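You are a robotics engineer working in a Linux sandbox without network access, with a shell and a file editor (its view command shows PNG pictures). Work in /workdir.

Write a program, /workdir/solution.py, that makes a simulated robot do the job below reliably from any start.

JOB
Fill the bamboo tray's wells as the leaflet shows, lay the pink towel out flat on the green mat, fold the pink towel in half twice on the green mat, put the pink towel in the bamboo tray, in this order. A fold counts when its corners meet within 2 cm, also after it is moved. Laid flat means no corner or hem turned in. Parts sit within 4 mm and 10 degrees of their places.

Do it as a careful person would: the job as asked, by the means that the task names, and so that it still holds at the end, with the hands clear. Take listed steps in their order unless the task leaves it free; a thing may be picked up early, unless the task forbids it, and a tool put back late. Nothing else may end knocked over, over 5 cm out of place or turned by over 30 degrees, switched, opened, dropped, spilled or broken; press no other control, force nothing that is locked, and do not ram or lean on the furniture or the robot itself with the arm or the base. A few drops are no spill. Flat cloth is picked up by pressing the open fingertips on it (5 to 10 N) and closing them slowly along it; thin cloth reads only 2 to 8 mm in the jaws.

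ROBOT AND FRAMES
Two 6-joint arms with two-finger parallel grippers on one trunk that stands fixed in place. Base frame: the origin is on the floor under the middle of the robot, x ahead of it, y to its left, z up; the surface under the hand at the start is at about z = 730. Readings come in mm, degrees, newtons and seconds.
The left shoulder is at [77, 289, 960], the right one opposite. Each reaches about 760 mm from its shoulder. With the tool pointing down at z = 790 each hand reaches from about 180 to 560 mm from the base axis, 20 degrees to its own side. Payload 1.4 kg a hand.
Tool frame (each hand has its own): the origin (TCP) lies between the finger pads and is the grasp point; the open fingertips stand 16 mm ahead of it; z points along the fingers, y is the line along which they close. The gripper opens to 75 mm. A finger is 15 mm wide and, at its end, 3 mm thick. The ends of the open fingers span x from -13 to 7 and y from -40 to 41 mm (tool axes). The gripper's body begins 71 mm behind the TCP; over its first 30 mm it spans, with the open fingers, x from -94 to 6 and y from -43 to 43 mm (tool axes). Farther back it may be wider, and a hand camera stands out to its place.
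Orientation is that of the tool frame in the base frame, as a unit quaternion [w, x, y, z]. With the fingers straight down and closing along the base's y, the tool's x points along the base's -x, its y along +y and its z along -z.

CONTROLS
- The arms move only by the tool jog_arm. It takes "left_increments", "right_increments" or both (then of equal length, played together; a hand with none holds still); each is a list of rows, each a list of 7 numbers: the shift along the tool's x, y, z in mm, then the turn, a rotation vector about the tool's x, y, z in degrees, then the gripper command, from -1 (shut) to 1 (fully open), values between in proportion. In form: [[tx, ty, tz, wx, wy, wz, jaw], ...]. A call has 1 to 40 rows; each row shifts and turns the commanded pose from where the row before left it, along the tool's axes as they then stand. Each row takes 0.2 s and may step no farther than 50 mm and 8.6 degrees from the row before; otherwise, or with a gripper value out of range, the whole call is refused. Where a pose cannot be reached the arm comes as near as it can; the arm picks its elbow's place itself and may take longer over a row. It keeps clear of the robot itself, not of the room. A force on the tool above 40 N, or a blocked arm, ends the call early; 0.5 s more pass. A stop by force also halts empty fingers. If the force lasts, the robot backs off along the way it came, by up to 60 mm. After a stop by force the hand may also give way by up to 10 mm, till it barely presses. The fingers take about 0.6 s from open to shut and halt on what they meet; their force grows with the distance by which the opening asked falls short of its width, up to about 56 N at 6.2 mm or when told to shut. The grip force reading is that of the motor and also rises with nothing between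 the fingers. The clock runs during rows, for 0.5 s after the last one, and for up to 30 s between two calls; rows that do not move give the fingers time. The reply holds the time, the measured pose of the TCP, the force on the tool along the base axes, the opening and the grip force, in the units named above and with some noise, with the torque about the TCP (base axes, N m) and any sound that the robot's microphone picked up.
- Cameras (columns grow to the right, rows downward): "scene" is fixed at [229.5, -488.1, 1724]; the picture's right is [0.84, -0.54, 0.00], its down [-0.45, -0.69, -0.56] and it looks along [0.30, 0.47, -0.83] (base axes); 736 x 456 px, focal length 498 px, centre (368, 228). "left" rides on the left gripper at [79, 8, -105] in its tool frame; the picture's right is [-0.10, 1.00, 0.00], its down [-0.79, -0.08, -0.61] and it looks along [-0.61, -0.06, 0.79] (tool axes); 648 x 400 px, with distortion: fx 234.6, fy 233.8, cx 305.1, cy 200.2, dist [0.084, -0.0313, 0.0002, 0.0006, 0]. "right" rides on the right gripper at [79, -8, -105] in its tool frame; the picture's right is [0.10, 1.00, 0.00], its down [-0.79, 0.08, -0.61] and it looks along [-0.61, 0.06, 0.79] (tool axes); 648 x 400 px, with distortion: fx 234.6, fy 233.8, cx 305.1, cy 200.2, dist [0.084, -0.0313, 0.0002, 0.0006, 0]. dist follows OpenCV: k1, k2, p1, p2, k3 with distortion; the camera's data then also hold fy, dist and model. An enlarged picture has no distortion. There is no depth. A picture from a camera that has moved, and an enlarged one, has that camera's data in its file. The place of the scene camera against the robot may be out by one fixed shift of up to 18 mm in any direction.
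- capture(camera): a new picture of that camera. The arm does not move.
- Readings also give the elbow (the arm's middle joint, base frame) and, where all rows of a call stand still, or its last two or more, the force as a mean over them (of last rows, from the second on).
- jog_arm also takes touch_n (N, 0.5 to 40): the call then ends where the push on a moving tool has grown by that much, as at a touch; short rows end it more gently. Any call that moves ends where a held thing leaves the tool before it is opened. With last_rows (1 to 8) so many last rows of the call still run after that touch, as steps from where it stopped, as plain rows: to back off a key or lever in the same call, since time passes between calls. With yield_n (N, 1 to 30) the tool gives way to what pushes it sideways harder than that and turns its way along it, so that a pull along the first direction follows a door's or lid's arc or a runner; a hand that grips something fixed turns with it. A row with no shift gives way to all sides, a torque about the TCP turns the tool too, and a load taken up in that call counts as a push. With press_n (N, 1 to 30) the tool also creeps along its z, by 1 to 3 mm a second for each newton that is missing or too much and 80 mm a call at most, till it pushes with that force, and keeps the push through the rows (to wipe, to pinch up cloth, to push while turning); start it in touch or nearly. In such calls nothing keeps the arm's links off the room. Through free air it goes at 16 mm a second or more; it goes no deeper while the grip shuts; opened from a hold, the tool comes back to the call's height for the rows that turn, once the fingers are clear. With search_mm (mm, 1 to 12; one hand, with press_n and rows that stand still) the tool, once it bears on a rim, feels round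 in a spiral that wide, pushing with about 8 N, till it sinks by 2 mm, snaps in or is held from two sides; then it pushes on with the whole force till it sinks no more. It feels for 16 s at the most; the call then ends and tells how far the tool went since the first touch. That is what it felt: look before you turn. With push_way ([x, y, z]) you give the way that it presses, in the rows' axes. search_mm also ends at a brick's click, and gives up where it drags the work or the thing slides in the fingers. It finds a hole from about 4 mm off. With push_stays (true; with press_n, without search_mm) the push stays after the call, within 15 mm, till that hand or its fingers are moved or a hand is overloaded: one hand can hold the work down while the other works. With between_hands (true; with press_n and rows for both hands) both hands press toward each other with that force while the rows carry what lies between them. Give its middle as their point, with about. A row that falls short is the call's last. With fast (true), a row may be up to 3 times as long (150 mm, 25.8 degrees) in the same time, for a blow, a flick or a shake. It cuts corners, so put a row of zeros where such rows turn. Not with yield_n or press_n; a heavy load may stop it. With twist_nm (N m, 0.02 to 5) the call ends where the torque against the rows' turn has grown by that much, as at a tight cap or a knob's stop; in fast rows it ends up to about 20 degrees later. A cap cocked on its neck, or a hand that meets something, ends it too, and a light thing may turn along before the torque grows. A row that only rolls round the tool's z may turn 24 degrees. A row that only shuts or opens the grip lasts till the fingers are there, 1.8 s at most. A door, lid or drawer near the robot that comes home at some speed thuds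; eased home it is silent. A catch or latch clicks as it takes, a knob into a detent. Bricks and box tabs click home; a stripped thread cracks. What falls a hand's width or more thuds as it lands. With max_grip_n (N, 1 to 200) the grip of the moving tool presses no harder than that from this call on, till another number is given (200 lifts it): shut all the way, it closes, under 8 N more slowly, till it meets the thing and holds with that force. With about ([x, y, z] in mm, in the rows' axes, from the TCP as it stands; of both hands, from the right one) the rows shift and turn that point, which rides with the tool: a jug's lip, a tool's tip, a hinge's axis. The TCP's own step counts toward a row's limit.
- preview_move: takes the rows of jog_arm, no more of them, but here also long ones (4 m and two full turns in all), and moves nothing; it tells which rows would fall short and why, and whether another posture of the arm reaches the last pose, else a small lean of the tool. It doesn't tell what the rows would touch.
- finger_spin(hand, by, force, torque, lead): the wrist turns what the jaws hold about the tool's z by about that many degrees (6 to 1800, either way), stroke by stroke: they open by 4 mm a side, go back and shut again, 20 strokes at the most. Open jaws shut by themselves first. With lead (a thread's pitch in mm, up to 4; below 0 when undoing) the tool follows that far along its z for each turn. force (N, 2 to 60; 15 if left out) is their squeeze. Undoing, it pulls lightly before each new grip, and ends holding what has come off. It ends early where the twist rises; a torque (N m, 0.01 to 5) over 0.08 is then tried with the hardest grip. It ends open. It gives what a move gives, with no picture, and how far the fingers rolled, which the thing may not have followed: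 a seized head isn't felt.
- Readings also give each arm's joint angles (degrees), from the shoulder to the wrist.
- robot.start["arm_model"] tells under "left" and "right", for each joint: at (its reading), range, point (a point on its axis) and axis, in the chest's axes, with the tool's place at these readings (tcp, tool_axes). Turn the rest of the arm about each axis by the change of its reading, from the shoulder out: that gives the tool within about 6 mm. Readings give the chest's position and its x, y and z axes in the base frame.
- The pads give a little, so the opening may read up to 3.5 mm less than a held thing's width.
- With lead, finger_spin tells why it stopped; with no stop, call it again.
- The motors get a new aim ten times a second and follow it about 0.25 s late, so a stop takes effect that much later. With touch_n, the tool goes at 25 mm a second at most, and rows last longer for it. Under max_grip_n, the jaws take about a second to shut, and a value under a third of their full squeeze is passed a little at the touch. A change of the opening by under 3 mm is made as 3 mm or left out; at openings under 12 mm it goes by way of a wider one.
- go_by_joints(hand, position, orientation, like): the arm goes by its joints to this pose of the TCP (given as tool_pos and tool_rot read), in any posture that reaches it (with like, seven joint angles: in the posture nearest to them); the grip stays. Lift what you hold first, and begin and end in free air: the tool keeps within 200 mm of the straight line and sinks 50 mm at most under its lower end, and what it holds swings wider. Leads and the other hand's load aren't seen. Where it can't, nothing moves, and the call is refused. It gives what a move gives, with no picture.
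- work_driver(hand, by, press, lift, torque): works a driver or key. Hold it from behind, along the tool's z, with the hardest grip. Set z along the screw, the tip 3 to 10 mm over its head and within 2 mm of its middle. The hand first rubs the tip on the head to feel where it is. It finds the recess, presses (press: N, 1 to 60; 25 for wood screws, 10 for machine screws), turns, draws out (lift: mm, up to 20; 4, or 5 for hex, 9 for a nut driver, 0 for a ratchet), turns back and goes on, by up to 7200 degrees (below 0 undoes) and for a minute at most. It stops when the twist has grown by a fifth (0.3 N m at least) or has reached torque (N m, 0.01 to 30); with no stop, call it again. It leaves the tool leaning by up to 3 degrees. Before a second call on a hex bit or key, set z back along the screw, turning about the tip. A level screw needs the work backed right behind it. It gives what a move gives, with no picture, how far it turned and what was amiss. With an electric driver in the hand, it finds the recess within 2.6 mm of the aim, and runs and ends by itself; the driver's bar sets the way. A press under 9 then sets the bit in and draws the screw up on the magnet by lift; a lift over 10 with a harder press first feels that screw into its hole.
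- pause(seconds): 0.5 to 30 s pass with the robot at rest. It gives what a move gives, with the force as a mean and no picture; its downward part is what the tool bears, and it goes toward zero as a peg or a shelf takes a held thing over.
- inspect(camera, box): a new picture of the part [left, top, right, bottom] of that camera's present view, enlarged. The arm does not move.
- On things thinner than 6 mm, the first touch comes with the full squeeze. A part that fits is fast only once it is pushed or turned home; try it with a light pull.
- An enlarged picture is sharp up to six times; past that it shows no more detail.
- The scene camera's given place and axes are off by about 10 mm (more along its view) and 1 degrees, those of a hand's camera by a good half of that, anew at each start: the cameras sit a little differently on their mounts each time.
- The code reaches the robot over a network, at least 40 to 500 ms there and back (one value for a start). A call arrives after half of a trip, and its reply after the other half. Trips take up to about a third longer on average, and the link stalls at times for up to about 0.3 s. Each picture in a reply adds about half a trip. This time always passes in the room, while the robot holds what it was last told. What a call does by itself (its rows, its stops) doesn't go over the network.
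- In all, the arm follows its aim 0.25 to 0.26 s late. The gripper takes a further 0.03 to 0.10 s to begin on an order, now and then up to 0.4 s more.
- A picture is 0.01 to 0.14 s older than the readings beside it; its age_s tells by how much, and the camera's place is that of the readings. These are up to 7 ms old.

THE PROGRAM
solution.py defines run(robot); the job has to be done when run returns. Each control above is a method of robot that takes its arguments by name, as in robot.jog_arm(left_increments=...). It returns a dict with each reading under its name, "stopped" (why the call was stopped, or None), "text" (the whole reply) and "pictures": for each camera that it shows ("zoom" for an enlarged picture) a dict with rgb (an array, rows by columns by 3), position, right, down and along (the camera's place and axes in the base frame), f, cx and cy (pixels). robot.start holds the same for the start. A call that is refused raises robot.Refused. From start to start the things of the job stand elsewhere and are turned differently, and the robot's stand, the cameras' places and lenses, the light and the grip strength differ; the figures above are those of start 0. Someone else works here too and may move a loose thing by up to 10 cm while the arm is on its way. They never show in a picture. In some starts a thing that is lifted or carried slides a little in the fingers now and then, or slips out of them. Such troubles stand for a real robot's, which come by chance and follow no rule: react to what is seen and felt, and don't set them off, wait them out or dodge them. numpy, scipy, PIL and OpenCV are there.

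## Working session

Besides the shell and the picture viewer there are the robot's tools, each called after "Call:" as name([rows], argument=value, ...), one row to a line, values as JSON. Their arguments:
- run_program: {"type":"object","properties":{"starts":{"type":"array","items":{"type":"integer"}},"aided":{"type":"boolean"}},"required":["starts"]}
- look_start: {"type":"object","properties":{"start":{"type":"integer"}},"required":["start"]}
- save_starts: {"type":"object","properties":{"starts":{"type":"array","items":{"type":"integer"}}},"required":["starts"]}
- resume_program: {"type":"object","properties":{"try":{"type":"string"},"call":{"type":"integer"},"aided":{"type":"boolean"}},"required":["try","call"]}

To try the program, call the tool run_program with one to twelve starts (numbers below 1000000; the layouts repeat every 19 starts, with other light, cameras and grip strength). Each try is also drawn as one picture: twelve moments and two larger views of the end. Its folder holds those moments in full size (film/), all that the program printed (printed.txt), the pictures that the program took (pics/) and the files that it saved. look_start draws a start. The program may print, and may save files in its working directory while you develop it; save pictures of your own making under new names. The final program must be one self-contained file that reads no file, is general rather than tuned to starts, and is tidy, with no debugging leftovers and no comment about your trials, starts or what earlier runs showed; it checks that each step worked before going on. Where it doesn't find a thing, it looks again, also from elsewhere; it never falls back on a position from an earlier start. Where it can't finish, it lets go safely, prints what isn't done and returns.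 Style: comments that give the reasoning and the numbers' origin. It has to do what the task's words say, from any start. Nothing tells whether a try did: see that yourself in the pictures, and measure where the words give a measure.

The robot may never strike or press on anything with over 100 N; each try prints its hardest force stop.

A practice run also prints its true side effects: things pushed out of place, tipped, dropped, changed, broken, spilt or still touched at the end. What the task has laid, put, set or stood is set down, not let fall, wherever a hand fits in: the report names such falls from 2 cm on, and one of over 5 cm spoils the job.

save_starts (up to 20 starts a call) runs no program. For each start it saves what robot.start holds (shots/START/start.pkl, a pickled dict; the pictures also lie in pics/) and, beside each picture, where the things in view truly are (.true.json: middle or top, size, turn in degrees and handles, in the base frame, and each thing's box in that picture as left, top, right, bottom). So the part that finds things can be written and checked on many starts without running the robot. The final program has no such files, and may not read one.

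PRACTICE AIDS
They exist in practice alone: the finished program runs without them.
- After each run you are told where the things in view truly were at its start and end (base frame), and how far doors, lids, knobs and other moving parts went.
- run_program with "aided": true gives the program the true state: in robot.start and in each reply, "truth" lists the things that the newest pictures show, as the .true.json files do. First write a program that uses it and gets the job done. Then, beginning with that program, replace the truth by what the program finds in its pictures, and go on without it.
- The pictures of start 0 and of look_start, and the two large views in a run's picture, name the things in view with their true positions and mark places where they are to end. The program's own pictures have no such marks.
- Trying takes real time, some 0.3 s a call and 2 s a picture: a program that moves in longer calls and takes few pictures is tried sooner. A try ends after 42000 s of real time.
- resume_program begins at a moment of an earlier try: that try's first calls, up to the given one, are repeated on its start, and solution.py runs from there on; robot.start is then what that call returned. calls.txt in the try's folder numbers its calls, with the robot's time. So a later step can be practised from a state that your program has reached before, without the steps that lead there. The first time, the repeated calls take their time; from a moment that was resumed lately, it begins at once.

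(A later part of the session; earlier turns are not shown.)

View /workdir/v/b.png

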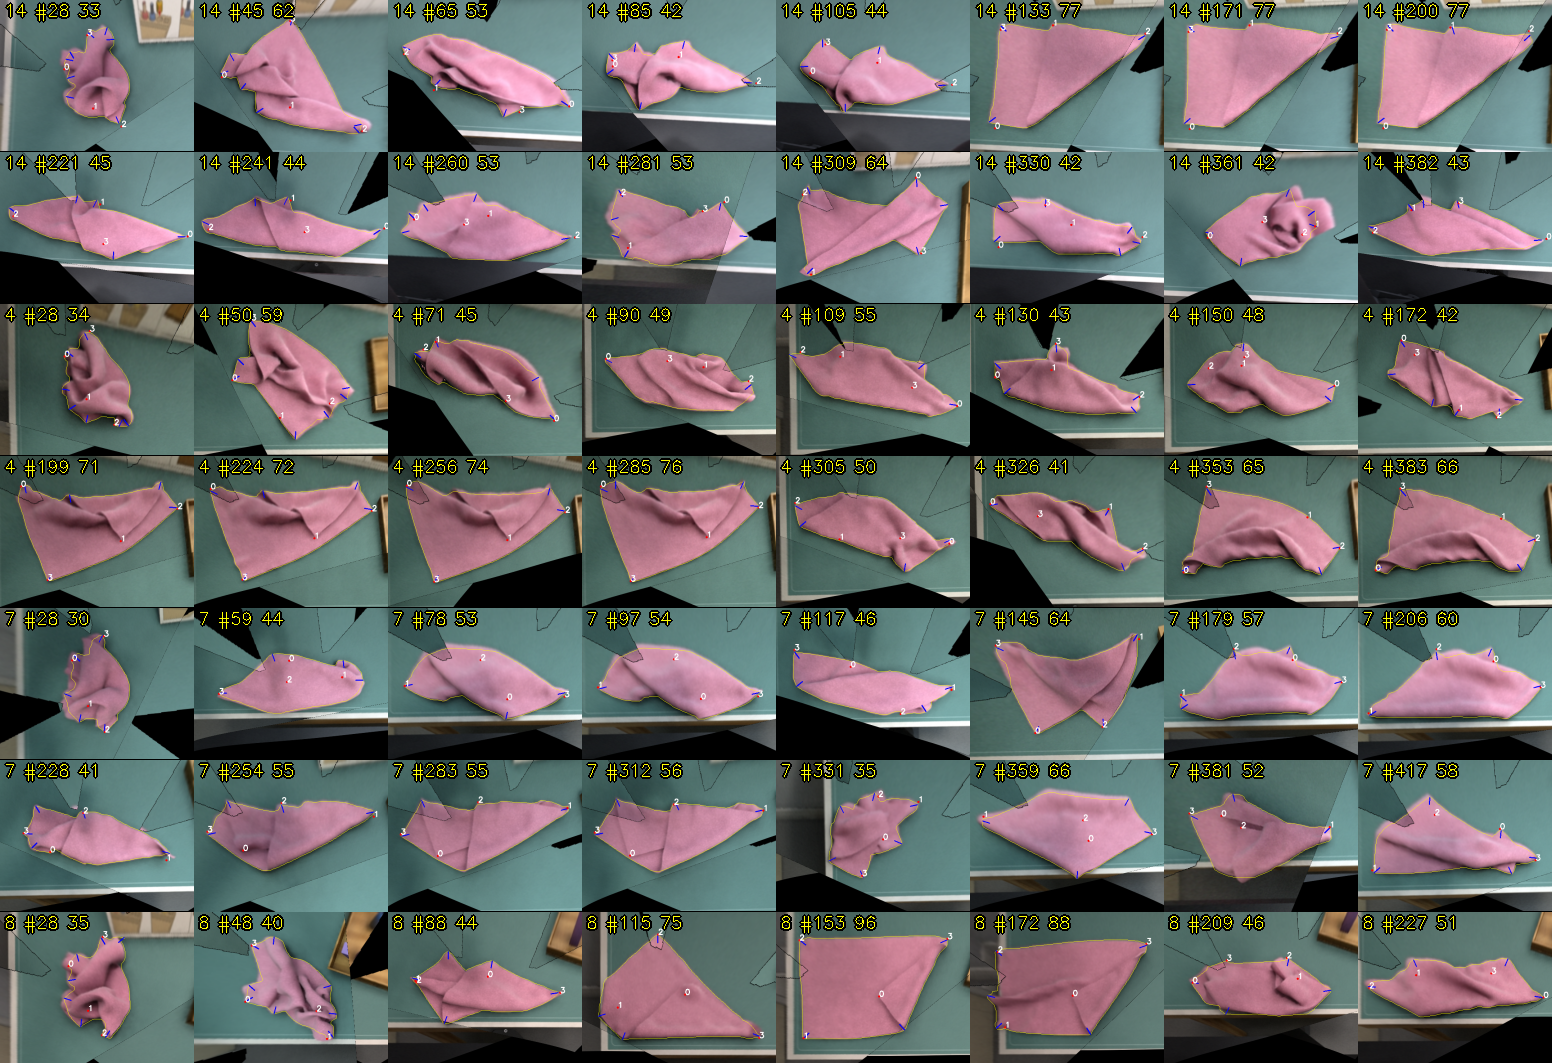

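```bash
cd /workdir && wc -l p*.py && ls
```

```text
     7 p0_doc.py
   144 p1_base.py
   492 p2_see.py
   381 p3_move.py
   503 p4_parts.py
   235 p5_towel.py
   624 p6_cloth.py
    28 p9_run.py
    14 ps.py
  2428 total
build.py
cm.py
cv.py
dev.py
devhead.py
exp.py
exp_flat1.py
exp_flip.py
exp_hem.py
exp_lay.py
exp_open.py
exp_prev.py
exp_put.py
exp_put2.py
exphead.py
fit0.py
kv.py
last
layouts.pkl
lg
lib.py
montage.py
mv.py
off.py
old_exphead.txt
old_p5.txt
p0_doc.py
p1_base.py
p2_see.py
p3_move.py
p4_parts.py
p5_towel.py
p6_094.txt
p6_095.txt
p6_101.txt
p6_102.txt
p6_cloth.py
p9_run.py
pics
poses.pkl
poses13.pkl
ps.py
qs.py
queue.txt
runs
shots
show.py
sol_082_dev.py
solution.py
start0
t1.py
t10.py
t11.py
t12.py
t13.py
t14.py
t15.py
t16.py
t17.py
t18.py
t19.py
t2.py
t20.py
t21.py
t22.py
t23.py
t24.py
t25.py
t26.py
t27.py
t28.py
t29.py
t3.py
t30.py
t31.py
t32.py
t33.py
t34.py
t35.py
t36.py
t37.py
t38.py
t39.py
t4.py
t40.py
t41.py
t42.py
t43.py
t44.py
t45.py
t46.py
t47.py
t48.py
t49.py
t5.py
t50.py
t51.py
t52.py
t53.py
t54.py
t55.py
t56.py
t57.py
t58.py
t59.py
t6.py
t60.py
t61.py
t7.py
t8.py
t9.py
t_stats.py
v
xlib.py
```

```bash
cd /workdir && sed -n 1,420p p6_cloth.py
```

```text
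# ---------------------------------------------------------------------------------------------
# Handling cloth. Places here are those of the point between the fingertips.
# ---------------------------------------------------------------------------------------------

TIP = vec(-3, 0, TIP_AHEAD)  # the middle of the fingers' ends, in tool axes
LEANS = sorted(np.arange(-40, 76, 2.5), key=abs)
HOVER = 100.0  # over the mat, and so over the parts in their wells


def tip_pose(point, axes):
    return point - axes @ TIP, axes


def tip_of(rig, hand):
    place, axes = rig.pose(hand)
    return place + axes @ TIP


def within_reach(rig, hand, point, axes):
    """The pose with the fingertips at the point, leaned away from the shoulder or toward it, and
    if need be turned, no more than the arm needs."""
    best = -3, None  # the joints' limits and the margins allow for that much
    for swing, angle in itertools.product((0, -15, 15, -30, 30), LEANS):
        pose = tip_pose(point, leaning(turn(Z * swing) @ axes, point - ARM_BASE[hand], angle))
        best = max(best, (rig.room(hand, *pose), pose), key=lambda option: option[0])
        if best[0] > 1:
            break
    if best[1] is None:
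        note("unreachable", hand, point, bearing(-axes[:, 0]))  # DEV
        raise Trouble(f"the towel's way is out of the {hand} arm's reach")
    return best[1]


def carry(rig, paths, speed, **options):
    """Leads fingertips through (point, axes) waypoints. Cloth does not mind how the hand leans,
    so the axes give way wherever the arm could not follow otherwise."""
    keys = {hand: [(tip_of(rig, hand), rig.pose(hand)[1]), *path] for hand, path in paths.items()}
    legs = np.max([[length(b[0] - a[0]) for a, b in zip(path, path[1:])]
                   for path in keys.values()], 0)
    poses = {hand: [within_reach(rig, hand, a + part * (b - a),
                                 a_axes @ turn(part * turn_vector(a_axes.T @ b_axes)))
                    for (a, a_axes), (b, b_axes), leg in zip(path, path[1:], legs)
                    for part in np.linspace(0, 1, 2 + int(leg / 50))[1:]]
             for hand, path in keys.items()}
    return rig.move(poses, speed, **options)


def holds_cloth(rig, *hands):
    """Empty jaws read 0 mm; a single hem in them reads 2 mm."""
    return all(1 < rig.width[hand] < 20 for hand in hands)


def bring(rig, paths, speed, **options):
    """carry() for hands that hold the towel. True if they arrived and still hold it."""
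    return carry(rig, paths, speed, **options) and holds_cloth(rig, *paths)


def raise_cloth(rig, hands, height):
    """Lifts what has just been pinched. Pressing leaves the command a degree or two off the hand,
    which would throw a long call off by a centimetre; this short one brings the two together."""
    return bring(rig, {hand: [(at_height(tip_of(rig, hand), MAT_Z + height), rig.pose(hand)[1])]
                       for hand in hands}, 70)


def let_go(rig, hands, opening=44):
    """Opens slowly and draws the fingers out along their length, so that the pinched ridge can
    unroll behind them; then rises clear."""
    rig.grip({hand: np.linspace(0, opening, 4)[1:].clip(min(rig.width[hand], opening)) for hand in hands})
    back = {hand: tip_of(rig, hand) - 45 * rig.pose(hand)[1][:, 2] + 15 * Z for hand in hands}
    carry(rig, {hand: [(back[hand], rig.pose(hand)[1])] for hand in hands}, 60)
    carry(rig, {hand: [(back[hand] + 75 * Z, rig.pose(hand)[1])] for hand in hands}, 150)


def tray_gap(rig, points):
    """The least distance of the points from the tray, in plan."""
    return length(np.maximum(abs(from_base(rig.calibration.tray, points)[:, :2]) - TRAY_HALF, 0)).min()


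def clear_of_rim(rig, point, axes, opening):
    """Whether fingers that close on the mat at this point stay 8 mm off the tray's rim and rack,
    be it outside or inside. Under the towel, the rim would be gripped along with it."""
    pose = tip_pose(at_height(point, MAT_Z + 3), axes)
    fingers = np.vstack([finger_points(pose, width) for width in (0, opening)])
    fingers = fingers[fingers[:, 2] < RACK_Z + 4]
    u, v, _ = from_base(rig.calibration.tray, fingers).T
    return tray_gap(rig, fingers) > 8 or max(abs(u).max() - TRAY_HALF[0], -v.min() - TRAY_HALF[1],
                                             v.max() - RACK_FROM_V) < -16


Pinch = collections.namedtuple("Pinch", "cost hand point axes")


def plan_pinch(rig, hand, point, heading, leeway=0, pitch=0, lean=0 * Z):
    """The tool axes nearest to this heading and pitch with which the hand can pinch at the point;
    the cost is how many degrees off they are, and infinite if there are none. Both fingertips
    must bear, so the hand is only rolled by what `lean` (degrees along a way) asks for."""
    options = [(abs(swing) * 0.6 + abs(tilt - pitch), swing, tilt)
               for swing in range(-leeway, leeway + 1, 10) for tilt in range(-30, 41, 5)]
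    for cost, swing, tilt in sorted(options):
        axes = leaning(attitude(heading + swing, tilt), lean, length(lean))
        if (all(rig.room(hand, *tip_pose(at_height(point, MAT_Z + up), axes)) > 1 for up in (3, HOVER))
                and clear_of_rim(rig, point, axes, 54)):
            return Pinch(cost, hand, at_height(point, MAT_Z), axes)
    return Pinch(math.inf, hand, point, None)


def pinch(rig, cloth, plan, opening, force, radius, aim=lambda picture, point: (point, 0)):
    """Looks from close by whether the towel still lies as it did within `radius` of the planned
    point, presses the open fingertips on it and closes them slowly along it. `aim` may take a
    better point, and a turn of the hand, from that picture. True if the jaws then hold cloth."""
    _, hand, point, axes = plan
    rig.travel({hand: tip_pose(point + HOVER * Z, axes)}, {hand: FULL_OPENING}, rest=2)
    picture = rig.look(hand)
    shift = cloth.shift_seen(picture, point, radius)
    if shift is None:
        return False
    point, swing = aim(picture, point + shift)
    if rig.room(hand, *tip_pose(point + 5 * Z, turn(Z * swing) @ axes)) > -1:
        axes = turn(Z * swing) @ axes
    if not clear_of_rim(rig, point, axes, opening):
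        note("RIM")  # DEV
        return False
    # A finger's end reaches 10 mm to either side of its middle, so pitch makes one edge lower.
    above = tip_pose(point + (18 + 10 * abs(axes[2, 0]) + opening / 2 * abs(axes[2, 1])) * Z, axes)
    rig.move({hand: [above]}, 120, {hand: opening})
    rig.settle({hand: above}, within=1.5, tries=2)
    dev_pinch(rig, hand, "above", point)  # DEV
    for _ in range(4):  # friction can slow the creep, so it goes on till the hand sinks no more
        before = tip_of(rig, hand)[2]
        press_down(rig, hand, force, [opening] * 8)
        if tip_of(rig, hand)[2] > before - 1.5 or tip_of(rig, hand)[2] < MAT_Z + 2:
            break
    dev_pinch(rig, hand, "pressed", point)  # DEV
    # The ridge collapsing between the fingers can pass for a thing lost, which ends the call.
    openings = np.linspace(opening, 0, 9)[1:]
    while len(openings) and not press_down(rig, hand, force, openings):
        openings = openings[1:][openings[1:] < rig.width[hand] - 2]
    dev_pinch(rig, hand, "shut", point)  # DEV
    return holds_cloth(rig, hand)


def release(rig):
    """Ends a move that has not gone as planned: whatever is still held is lowered to the mat, and
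    the hands let go and rise clear."""
    holding = [hand for hand in HANDS if holds_cloth(rig, hand)]
    if any(tip_of(rig, hand)[2] > MAT_Z + 45 for hand in holding):
        carry(rig, {hand: [(at_height(tip_of(rig, hand), MAT_Z + 40),
                            attitude(bearing(-rig.pose(hand)[1][:, 0])))] for hand in holding}, 100)
    low = [hand for hand in HANDS if rig.width[hand] < 20 or tip_of(rig, hand)[2] < MAT_Z + 80]
    if low:
        let_go(rig, low)


# ---------------------------------------------------------------------------------------------
# Laying the towel out. The work frame has its origin under the middle of the flat towel's near
# hem, and the mat's axes.
# ---------------------------------------------------------------------------------------------

def footprint(work):
    return to_base(work, [(u, v, MAT_Z) for u in np.linspace(0, TOWEL_SHORT, 7)
                          for v in np.linspace(-TOWEL_LONG / 2, TOWEL_LONG / 2, 7)])


def work_frame(rig):
    """The near hem lies 25 mm inside the mat, and no nearer than x = 258, where a hand's camera
    would meet the robot's beam. With the middle at y = 145 the left hand reaches the towel's right
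    end to fold it and the right hand its middle to take it away; the tray may force it leftward."""
    mat = rig.calibration.mat
    u, v, _ = from_base(mat, (258, 145, 0))
    for v in np.arange(min(v, MAT_HALF[1] - 235), MAT_HALF[1] - 225, 5):
        work = to_base(mat, (max(u, 25 - MAT_HALF[0]), v, 0)) + mat[2] * Z
        if tray_gap(rig, footprint(work)) > 45:
            break
    return work


def plan_tip(rig, hand, tip, outward):
    """A heap's tip is pinched across its bisector, with the hand facing `outward` or the heap; in
    the latter case it is pitched forward, to keep the fingers' sloping backs off the heap."""
    return plan_pinch(rig, hand, tip.point + 22 * tip.inward,
                      bearing(tip.inward) + 180 * outward, 80, 0 if outward else 20)


def pinch_tip(rig, cloth, tip, plan, openings):
    """A tip that slips from between the fingers is tried again with a wider bite, farther in."""
    return any(pinch(rig, cloth, plan._replace(point=plan.point + max(0, opening / 2 - 20) * tip.inward),
                     opening, 8, 60) for opening in openings)


def plan_hem_end(rig, hand, cloth, tip, way, outward):
    """The end of a hem that runs that way from the tip is pinched with the jaws closing along the
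    hem, 27 mm from the corner. Squeezed on the bias, the weave would shear instead of rising."""
    way = max([unit(way), *tip.sides], key=lambda side: side @ unit(way) + 0.06 * (side @ unit(way) < 0.9999))
    inside = np.cross(way, Z) * SIDE[hand] * (1 if outward else -1)
    a, b = ((cloth.outline[length(cloth.outline - tip.point) < 70] - tip.point) @ axis for axis in (way, inside))
    a, b = a.min() + 27, min(b[abs(a - a.min() - 27) < 15], default=0)
    # Pitched forward, a fingertip bears on its rear edge, 10 mm behind its middle.
    return plan_pinch(rig, hand, tip.point + a * way + (b + (8 if outward else 18)) * inside,
                      bearing(inside) + 180 * outward, 30, 15)


def tow_goal(rig, hand, start, work, side, inset=40):
    """Where a corner is towed to: along the near hem's place to the left (side 1) or the right,
    by 340 mm if the mat, the tray and the arm's reach allow."""
    goals = to_base(work, [(max(inset, 293 - work[0]), side * v, MAT_Z) for v in range(100, 340, 10)])
    for goal, farther in zip(goals, goals[1:]):
        if (length(goal - start) > 340 or tray_gap(rig, [farther]) < 110
                or abs(from_base(rig.calibration.mat, farther)[1]) > MAT_HALF[1] - 30
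                or length((farther - ARM_BASE[hand])[:2]) > 500):
            break
    return goal


def tow(rig, hand, goal, work):
    """Draws a held corner low over the mat and leaves it at the goal. That pulls the heap out and
    straightens the hem from this corner to the next."""
    start, side = tip_of(rig, hand), np.sign(from_base(work, goal)[1])
    axes = attitude(work[2] - side * (90 if side == SIDE[hand] else 35), 15)
    # Bowing toward the robot, the way draws the heap's far end into reach.
    bend = vec(goal[0], (start[1] + goal[1]) / 2, MAT_Z + 70)
    if bring(rig, {hand: [(bend, axes), (goal + 45 * Z - 25 * side * Y, axes), (goal + 12 * Z, axes)]},
             130, rest=1):
        let_go(rig, [hand], 36)


def hang_and_lay(rig, drop, tail, goal, heading):
    """The left hand lifts the towel till it hangs free, `drop` mm long, over `tail`, and lays it
    down from there to the goal. Its end grazes the mat at first, and so trails instead of curling
    under."""
    def way(*stages):
        return [(tail + part * (goal - tail) + z * Z, attitude(heading)) for part, z in stages]

    halfway = (at_height((tip_of(rig, "left") + tail) / 2, MAT_Z + drop / 2 + 50),
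               attitude((bearing(-rig.pose("left")[1][:, 0]) + heading) / 2))
    if (raise_cloth(rig, ["left"], 60)
            and bring(rig, {"left": [halfway, *way((0, drop + 40))]}, 150, rest=4)
            and dev_span(rig, "hung")  # DEV
            and bring(rig, {"left": way((0, drop + 5), (0.27, 0.85 * drop), (0.66, 0.41 * drop), (0.9, 50), (1, 15))},
                      130, rest=1)):
        let_go(rig, ["left"], 36)


def spread(rig, work, outward):
    """Lifts the towel by the held ends of a long hem and lays it down with the same face up,
    dragging it a little so that it comes to lie smooth. The hem that is held ends as the far one
    if the hands face `outward`."""
    def way(*stages):
        # The hem is taut at this span: at each end 35 mm of it are in the jaws or beyond them.
        return {hand: [(to_base(work, (TOWEL_SHORT + 25 - u if outward else u, SIDE[hand] * (TOWEL_LONG / 2 - 35), MAT_Z + z)),
                        attitude(work[2], 15, SIDE[hand] * roll)) for u, z, roll in stages] for hand in HANDS}

    # The hanging hem is to touch down 50 mm beyond its place, if the leaflet leaves room for that.
    far = TOWEL_SHORT + 50
    if rig.leaflet is not None and not outward:
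        foot = from_base(work, to_base(rig.leaflet, [(0, v, 0) for v in np.linspace(-1, 1, 15) * LEAFLET_HALF]))
        far = max(TOWEL_SHORT, min([far] + [u - 25 for u, v, _ in foot if abs(v) < TOWEL_LONG / 2 + 30]))
    note("SPREAD", outward, far)  # DEV
    if (raise_cloth(rig, HANDS, 50)
            and bring(rig, way((170, TOWEL_SHORT + 35, 0), (far, TOWEL_SHORT + 20, 0)), 130, rest=2)
            and dev_span(rig, "hang")  # DEV
            and bring(rig, way((far - 5, 262, 0), (far - 70, 232, 0), (105, 115, 0), (45, 42, 12), (15, 16, 18)),
                      130, rest=1)):
        return let_go(rig, HANDS, 40)
    # If one corner has slipped out, the other is brought to the middle, away from the tray.
    for hand in HANDS:
        if holds_cloth(rig, hand) and not holds_cloth(rig, other(hand)):
            note("SLIPPED", other(hand))  # DEV
            rig.travel({other(hand): rest_pose(other(hand))})
            carry(rig, {hand: [(to_base(work, (130, 0, MAT_Z + 300)), attitude(work[2]))]}, 130)


class Spreader:
    """Works toward a flat towel, a move at a time."""

    def __init__(self, rig):
        self.rig = rig
        self.missed = []  # where pinches have come up empty
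        self.best = 0.0  # the most of the towel's area that has lain open since it last hung
        self.idle = 0  # how many moves in a row have not added to that
        self.outward = None  # the side from which it was last spread

    def move(self, cloth, work):
        """Both hands spread the towel if they can take the ends of a long hem. If they cannot, or
        if that leads nowhere, it is shaken out."""
        share = cloth.area / (TOWEL_LONG * TOWEL_SHORT)
        self.idle = 0 if share > self.best + 0.05 else self.idle + 1
        self.best = max(self.best, share)
        if self.idle >= (4 if share > 0.8 else 2) or not self._spread(cloth, work):
            self.best, self.outward = 0.0, None
            if dev_tow(): return self._tow(cloth, work)  # DEV
            self._shake(cloth, work)

    def _doubt(self, *tips):
        return 25 * sum(length(tip.point - point) < 30 for tip in tips for point in self.missed)

    def _spread(self, cloth, work):
        rig, hems, options = self.rig, long_hems(cloth), []
        for score, *tips in hems[:4]:
            way = tips[0].point - tips[1].point
            if score > max(-50, hems[0][0] - 70) and length(way) > 320 and abs(bearing(way) - 90) < 70:
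                outward = np.cross(way, cloth.outline.mean(0) - tips[1].point)[2] > 0
                plans = [plan_hem_end(rig, hand, cloth, tip, -SIDE[hand] * way, outward)
                         for hand, tip in zip(HANDS, tips)]
                note("PAIR", score, *[tip.point for tip in tips], outward, [p.cost for p in plans])  # DEV
                cost = sum(plan.cost for plan in plans)
                # Laid outward, the towel comes to lie flat twice as often. But where a side has
                # brought no gain, it may be a crease and not a hem.
                if cost < 110:
                    options.append((cost / 2 - score + self._doubt(*tips) - 20 * outward
                                    + 100 * (self.idle % 2 and outward == self.outward), tips, plans, outward))
        if not options:
            return False
        _, tips, plans, outward = min(options, key=lambda option: option[0])
        rig.travel({"right": rest_pose("right")})
        for tip, plan in zip(tips, plans):
            # The narrowest bite that holds is the likeliest to hold one layer only.
            if not any(pinch(rig, cloth, plan, opening, 8, 70) for opening in (34, 44, 54)):
                self.missed.append(tip.point)
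                return True
        self.outward, self.missed = outward, []
        spread(rig, work, outward)
        return True

    def _shake(self, cloth, work):
        """Hung by any point, the towel falls open, and laid down it trails a true corner. Hung by
        that, it often shows a long hem. A corner is sharp and sticks far out."""
        rig, middle = self.rig, cloth.outline.mean(0)
        options = [(tip.blunt + self._doubt(tip) - 0.3 * length(tip.point - middle) - 0.1 * tip.point[1]
                    + plan.cost / 2, tip, plan, outward)
                   for tip in cloth.tips() for outward in (False, True)
                   for plan in [plan_tip(rig, "left", tip, outward)]]
        cost, tip, plan, outward = min(options, key=lambda option: option[0], default=[math.inf] * 4)
        if cost == math.inf:
            raise Trouble("the left hand can reach no corner of the towel")
        # From the mat's left end it is laid to the right, by its diagonal's length if that leaves
        # the corner well clear of the tray.
        left = min(330, MAT_HALF[1] - 30 - from_base(rig.calibration.mat, at_height(work, 0))[1])
        goals = to_base(work, [(45, left - v, MAT_Z) for v in range(470, 300, -10)])
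        goal = next((goal for goal in goals if tray_gap(rig, [goal]) > 90), goals[-1])
        tail = to_base(work, (130 + min(100, 2 * length(goal - goals[0])), left, MAT_Z))
        note("SHAKE", plan.point, outward, goal, tail)  # DEV
        rig.travel({"right": rest_pose("right")})
        if pinch_tip(rig, cloth, tip, plan, (32, 40, 56)):
            self.missed = []
            hang_and_lay(rig, 480, tail, goal, work[2] + dev_heading(outward))
        else:
            self.missed.append(tip.point)

    def _tow(self, cloth, work):
        rig, options = self.rig, []
        for tip, (hand, side) in itertools.product(cloth.tips(), (("right", -1), ("left", -1), ("left", 1))):
            goal = tow_goal(rig, hand, tip.point, work, side, np.clip(170 - from_base(work, cloth.outline.mean(0))[0], 40, 120))
            cost = (tip.blunt - length(cloth.outline - tip.point).max()
                    + max(0, 340 - length(goal - tip.point))**2 / 300 + 25 * (hand == "left") + 25 * (side > 0)
                    - 70 * unit(goal - tip.point) @ unit(tip.point - cloth.outline.mean(0)))
            if not near_other(hand, tip.point):
                options += [(cost + plan.cost / 2, tip, plan, goal)
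                            for plan in (plan_tip(rig, hand, tip, outward) for outward in (False, True))]
        cost, tip, plan, goal = min(options, key=lambda option: option[0], default=[math.inf] * 4)
        if cost == math.inf:
            raise Trouble("no hand can reach a corner of the towel")
        note("TOW", plan.hand, plan.point, goal, bearing(-plan.axes[:, 0]))  # DEV
        rig.travel({other(plan.hand): rest_pose(other(plan.hand))})
        if pinch_tip(rig, cloth, tip, plan, (40, 56)) and raise_cloth(rig, [plan.hand], 40):
            tow(rig, plan.hand, goal, work)


# ---------------------------------------------------------------------------------------------
# Folding it and putting it away
# ---------------------------------------------------------------------------------------------

def fold_along(rig, cloth, sheet, work):
    """The first fold. Each hand pinches the middle of a short hem; lifted, the halves hang side by
    side, and they are laid down away from the robot. False if the hands cannot reach the hems."""
    def middle(picture, point):
        """An error here counts twice in the fold, so the hem is measured again from close by."""
        ends = [hem_seen(picture, rig.calibration.mat, point, side * sheet.across, 8) for side in (1, -1)]
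        note("HEM", [end and (end[0] - point) @ sheet.across for end in ends])  # DEV
        whole = all(ends) and abs(length(ends[0][0] - ends[1][0]) - TOWEL_SHORT) < 16
        return (ends[0][0] + ends[1][0]) / 2 if whole else point, 0

    plans = [plan_pinch(rig, hand, end - 14 * SIDE[hand] * sheet.along, bearing(-SIDE[hand] * sheet.along))
             for hand, end in zip(HANDS, sheet.corners.mean(1)[::-1])]
    if max(plan.cost for plan in plans) == math.inf:
        return False
    rig.travel({"right": rest_pose("right")})
    if all(pinch(rig, cloth, plan, 50, 8, 260, middle) for plan in plans):
        span = length((tip_of(rig, "left") - tip_of(rig, "right"))[:2])

        def way(*stages):
            return {hand: [(to_base(work, (u, SIDE[hand] * span / 2, MAT_Z + z)),
                            leaning(attitude(work[2] - 90 * SIDE[hand]), -toward(work[2]), lean))
                           for u, z, lean in stages] for hand in HANDS}

        # The hems graze the mat at first, so that they trail instead of curling under. The top
        # layer is on the inside of the bend at the jaws and gains 9 mm there; leaning lessens that.
        if (raise_cloth(rig, HANDS, 40) and raise_cloth(rig, HANDS, 160)
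                and bring(rig, way((-30, 155, 0)), 110, rest=3)
                and dev_hang(rig)  # DEV
                and bring(rig, way((-15, 136, 0), (60, 105, 5), (105, 62, 18), (132, 37, 28), (150, 17, 32)), 110, rest=1)):
            dev_f1(rig, "down")  # DEV
            let_go(rig, HANDS, 40)
    return True


# The pinch for the second fold: its distance from the strip's end and from its open side, and the
# opening. The outer fingertip just bears on the hems. Ten millimetres farther in, the flap beyond
# the jaws would be too heavy to unroll when it is let go.
FLAP_INSET, FLAP_SIDE, FLAP_OPENING = 30, 60, 54


def fold_across(rig, cloth, strip):
    """The second fold. The left hand pinches a ridge across both layers at the strip's right end
    and turns that end over onto the left one. False if it cannot reach."""
    def inside(corner, hem, inset):
        return corner + FLAP_SIDE * hem + inset * np.cross(Z, hem)

    def aim(picture, point):
```

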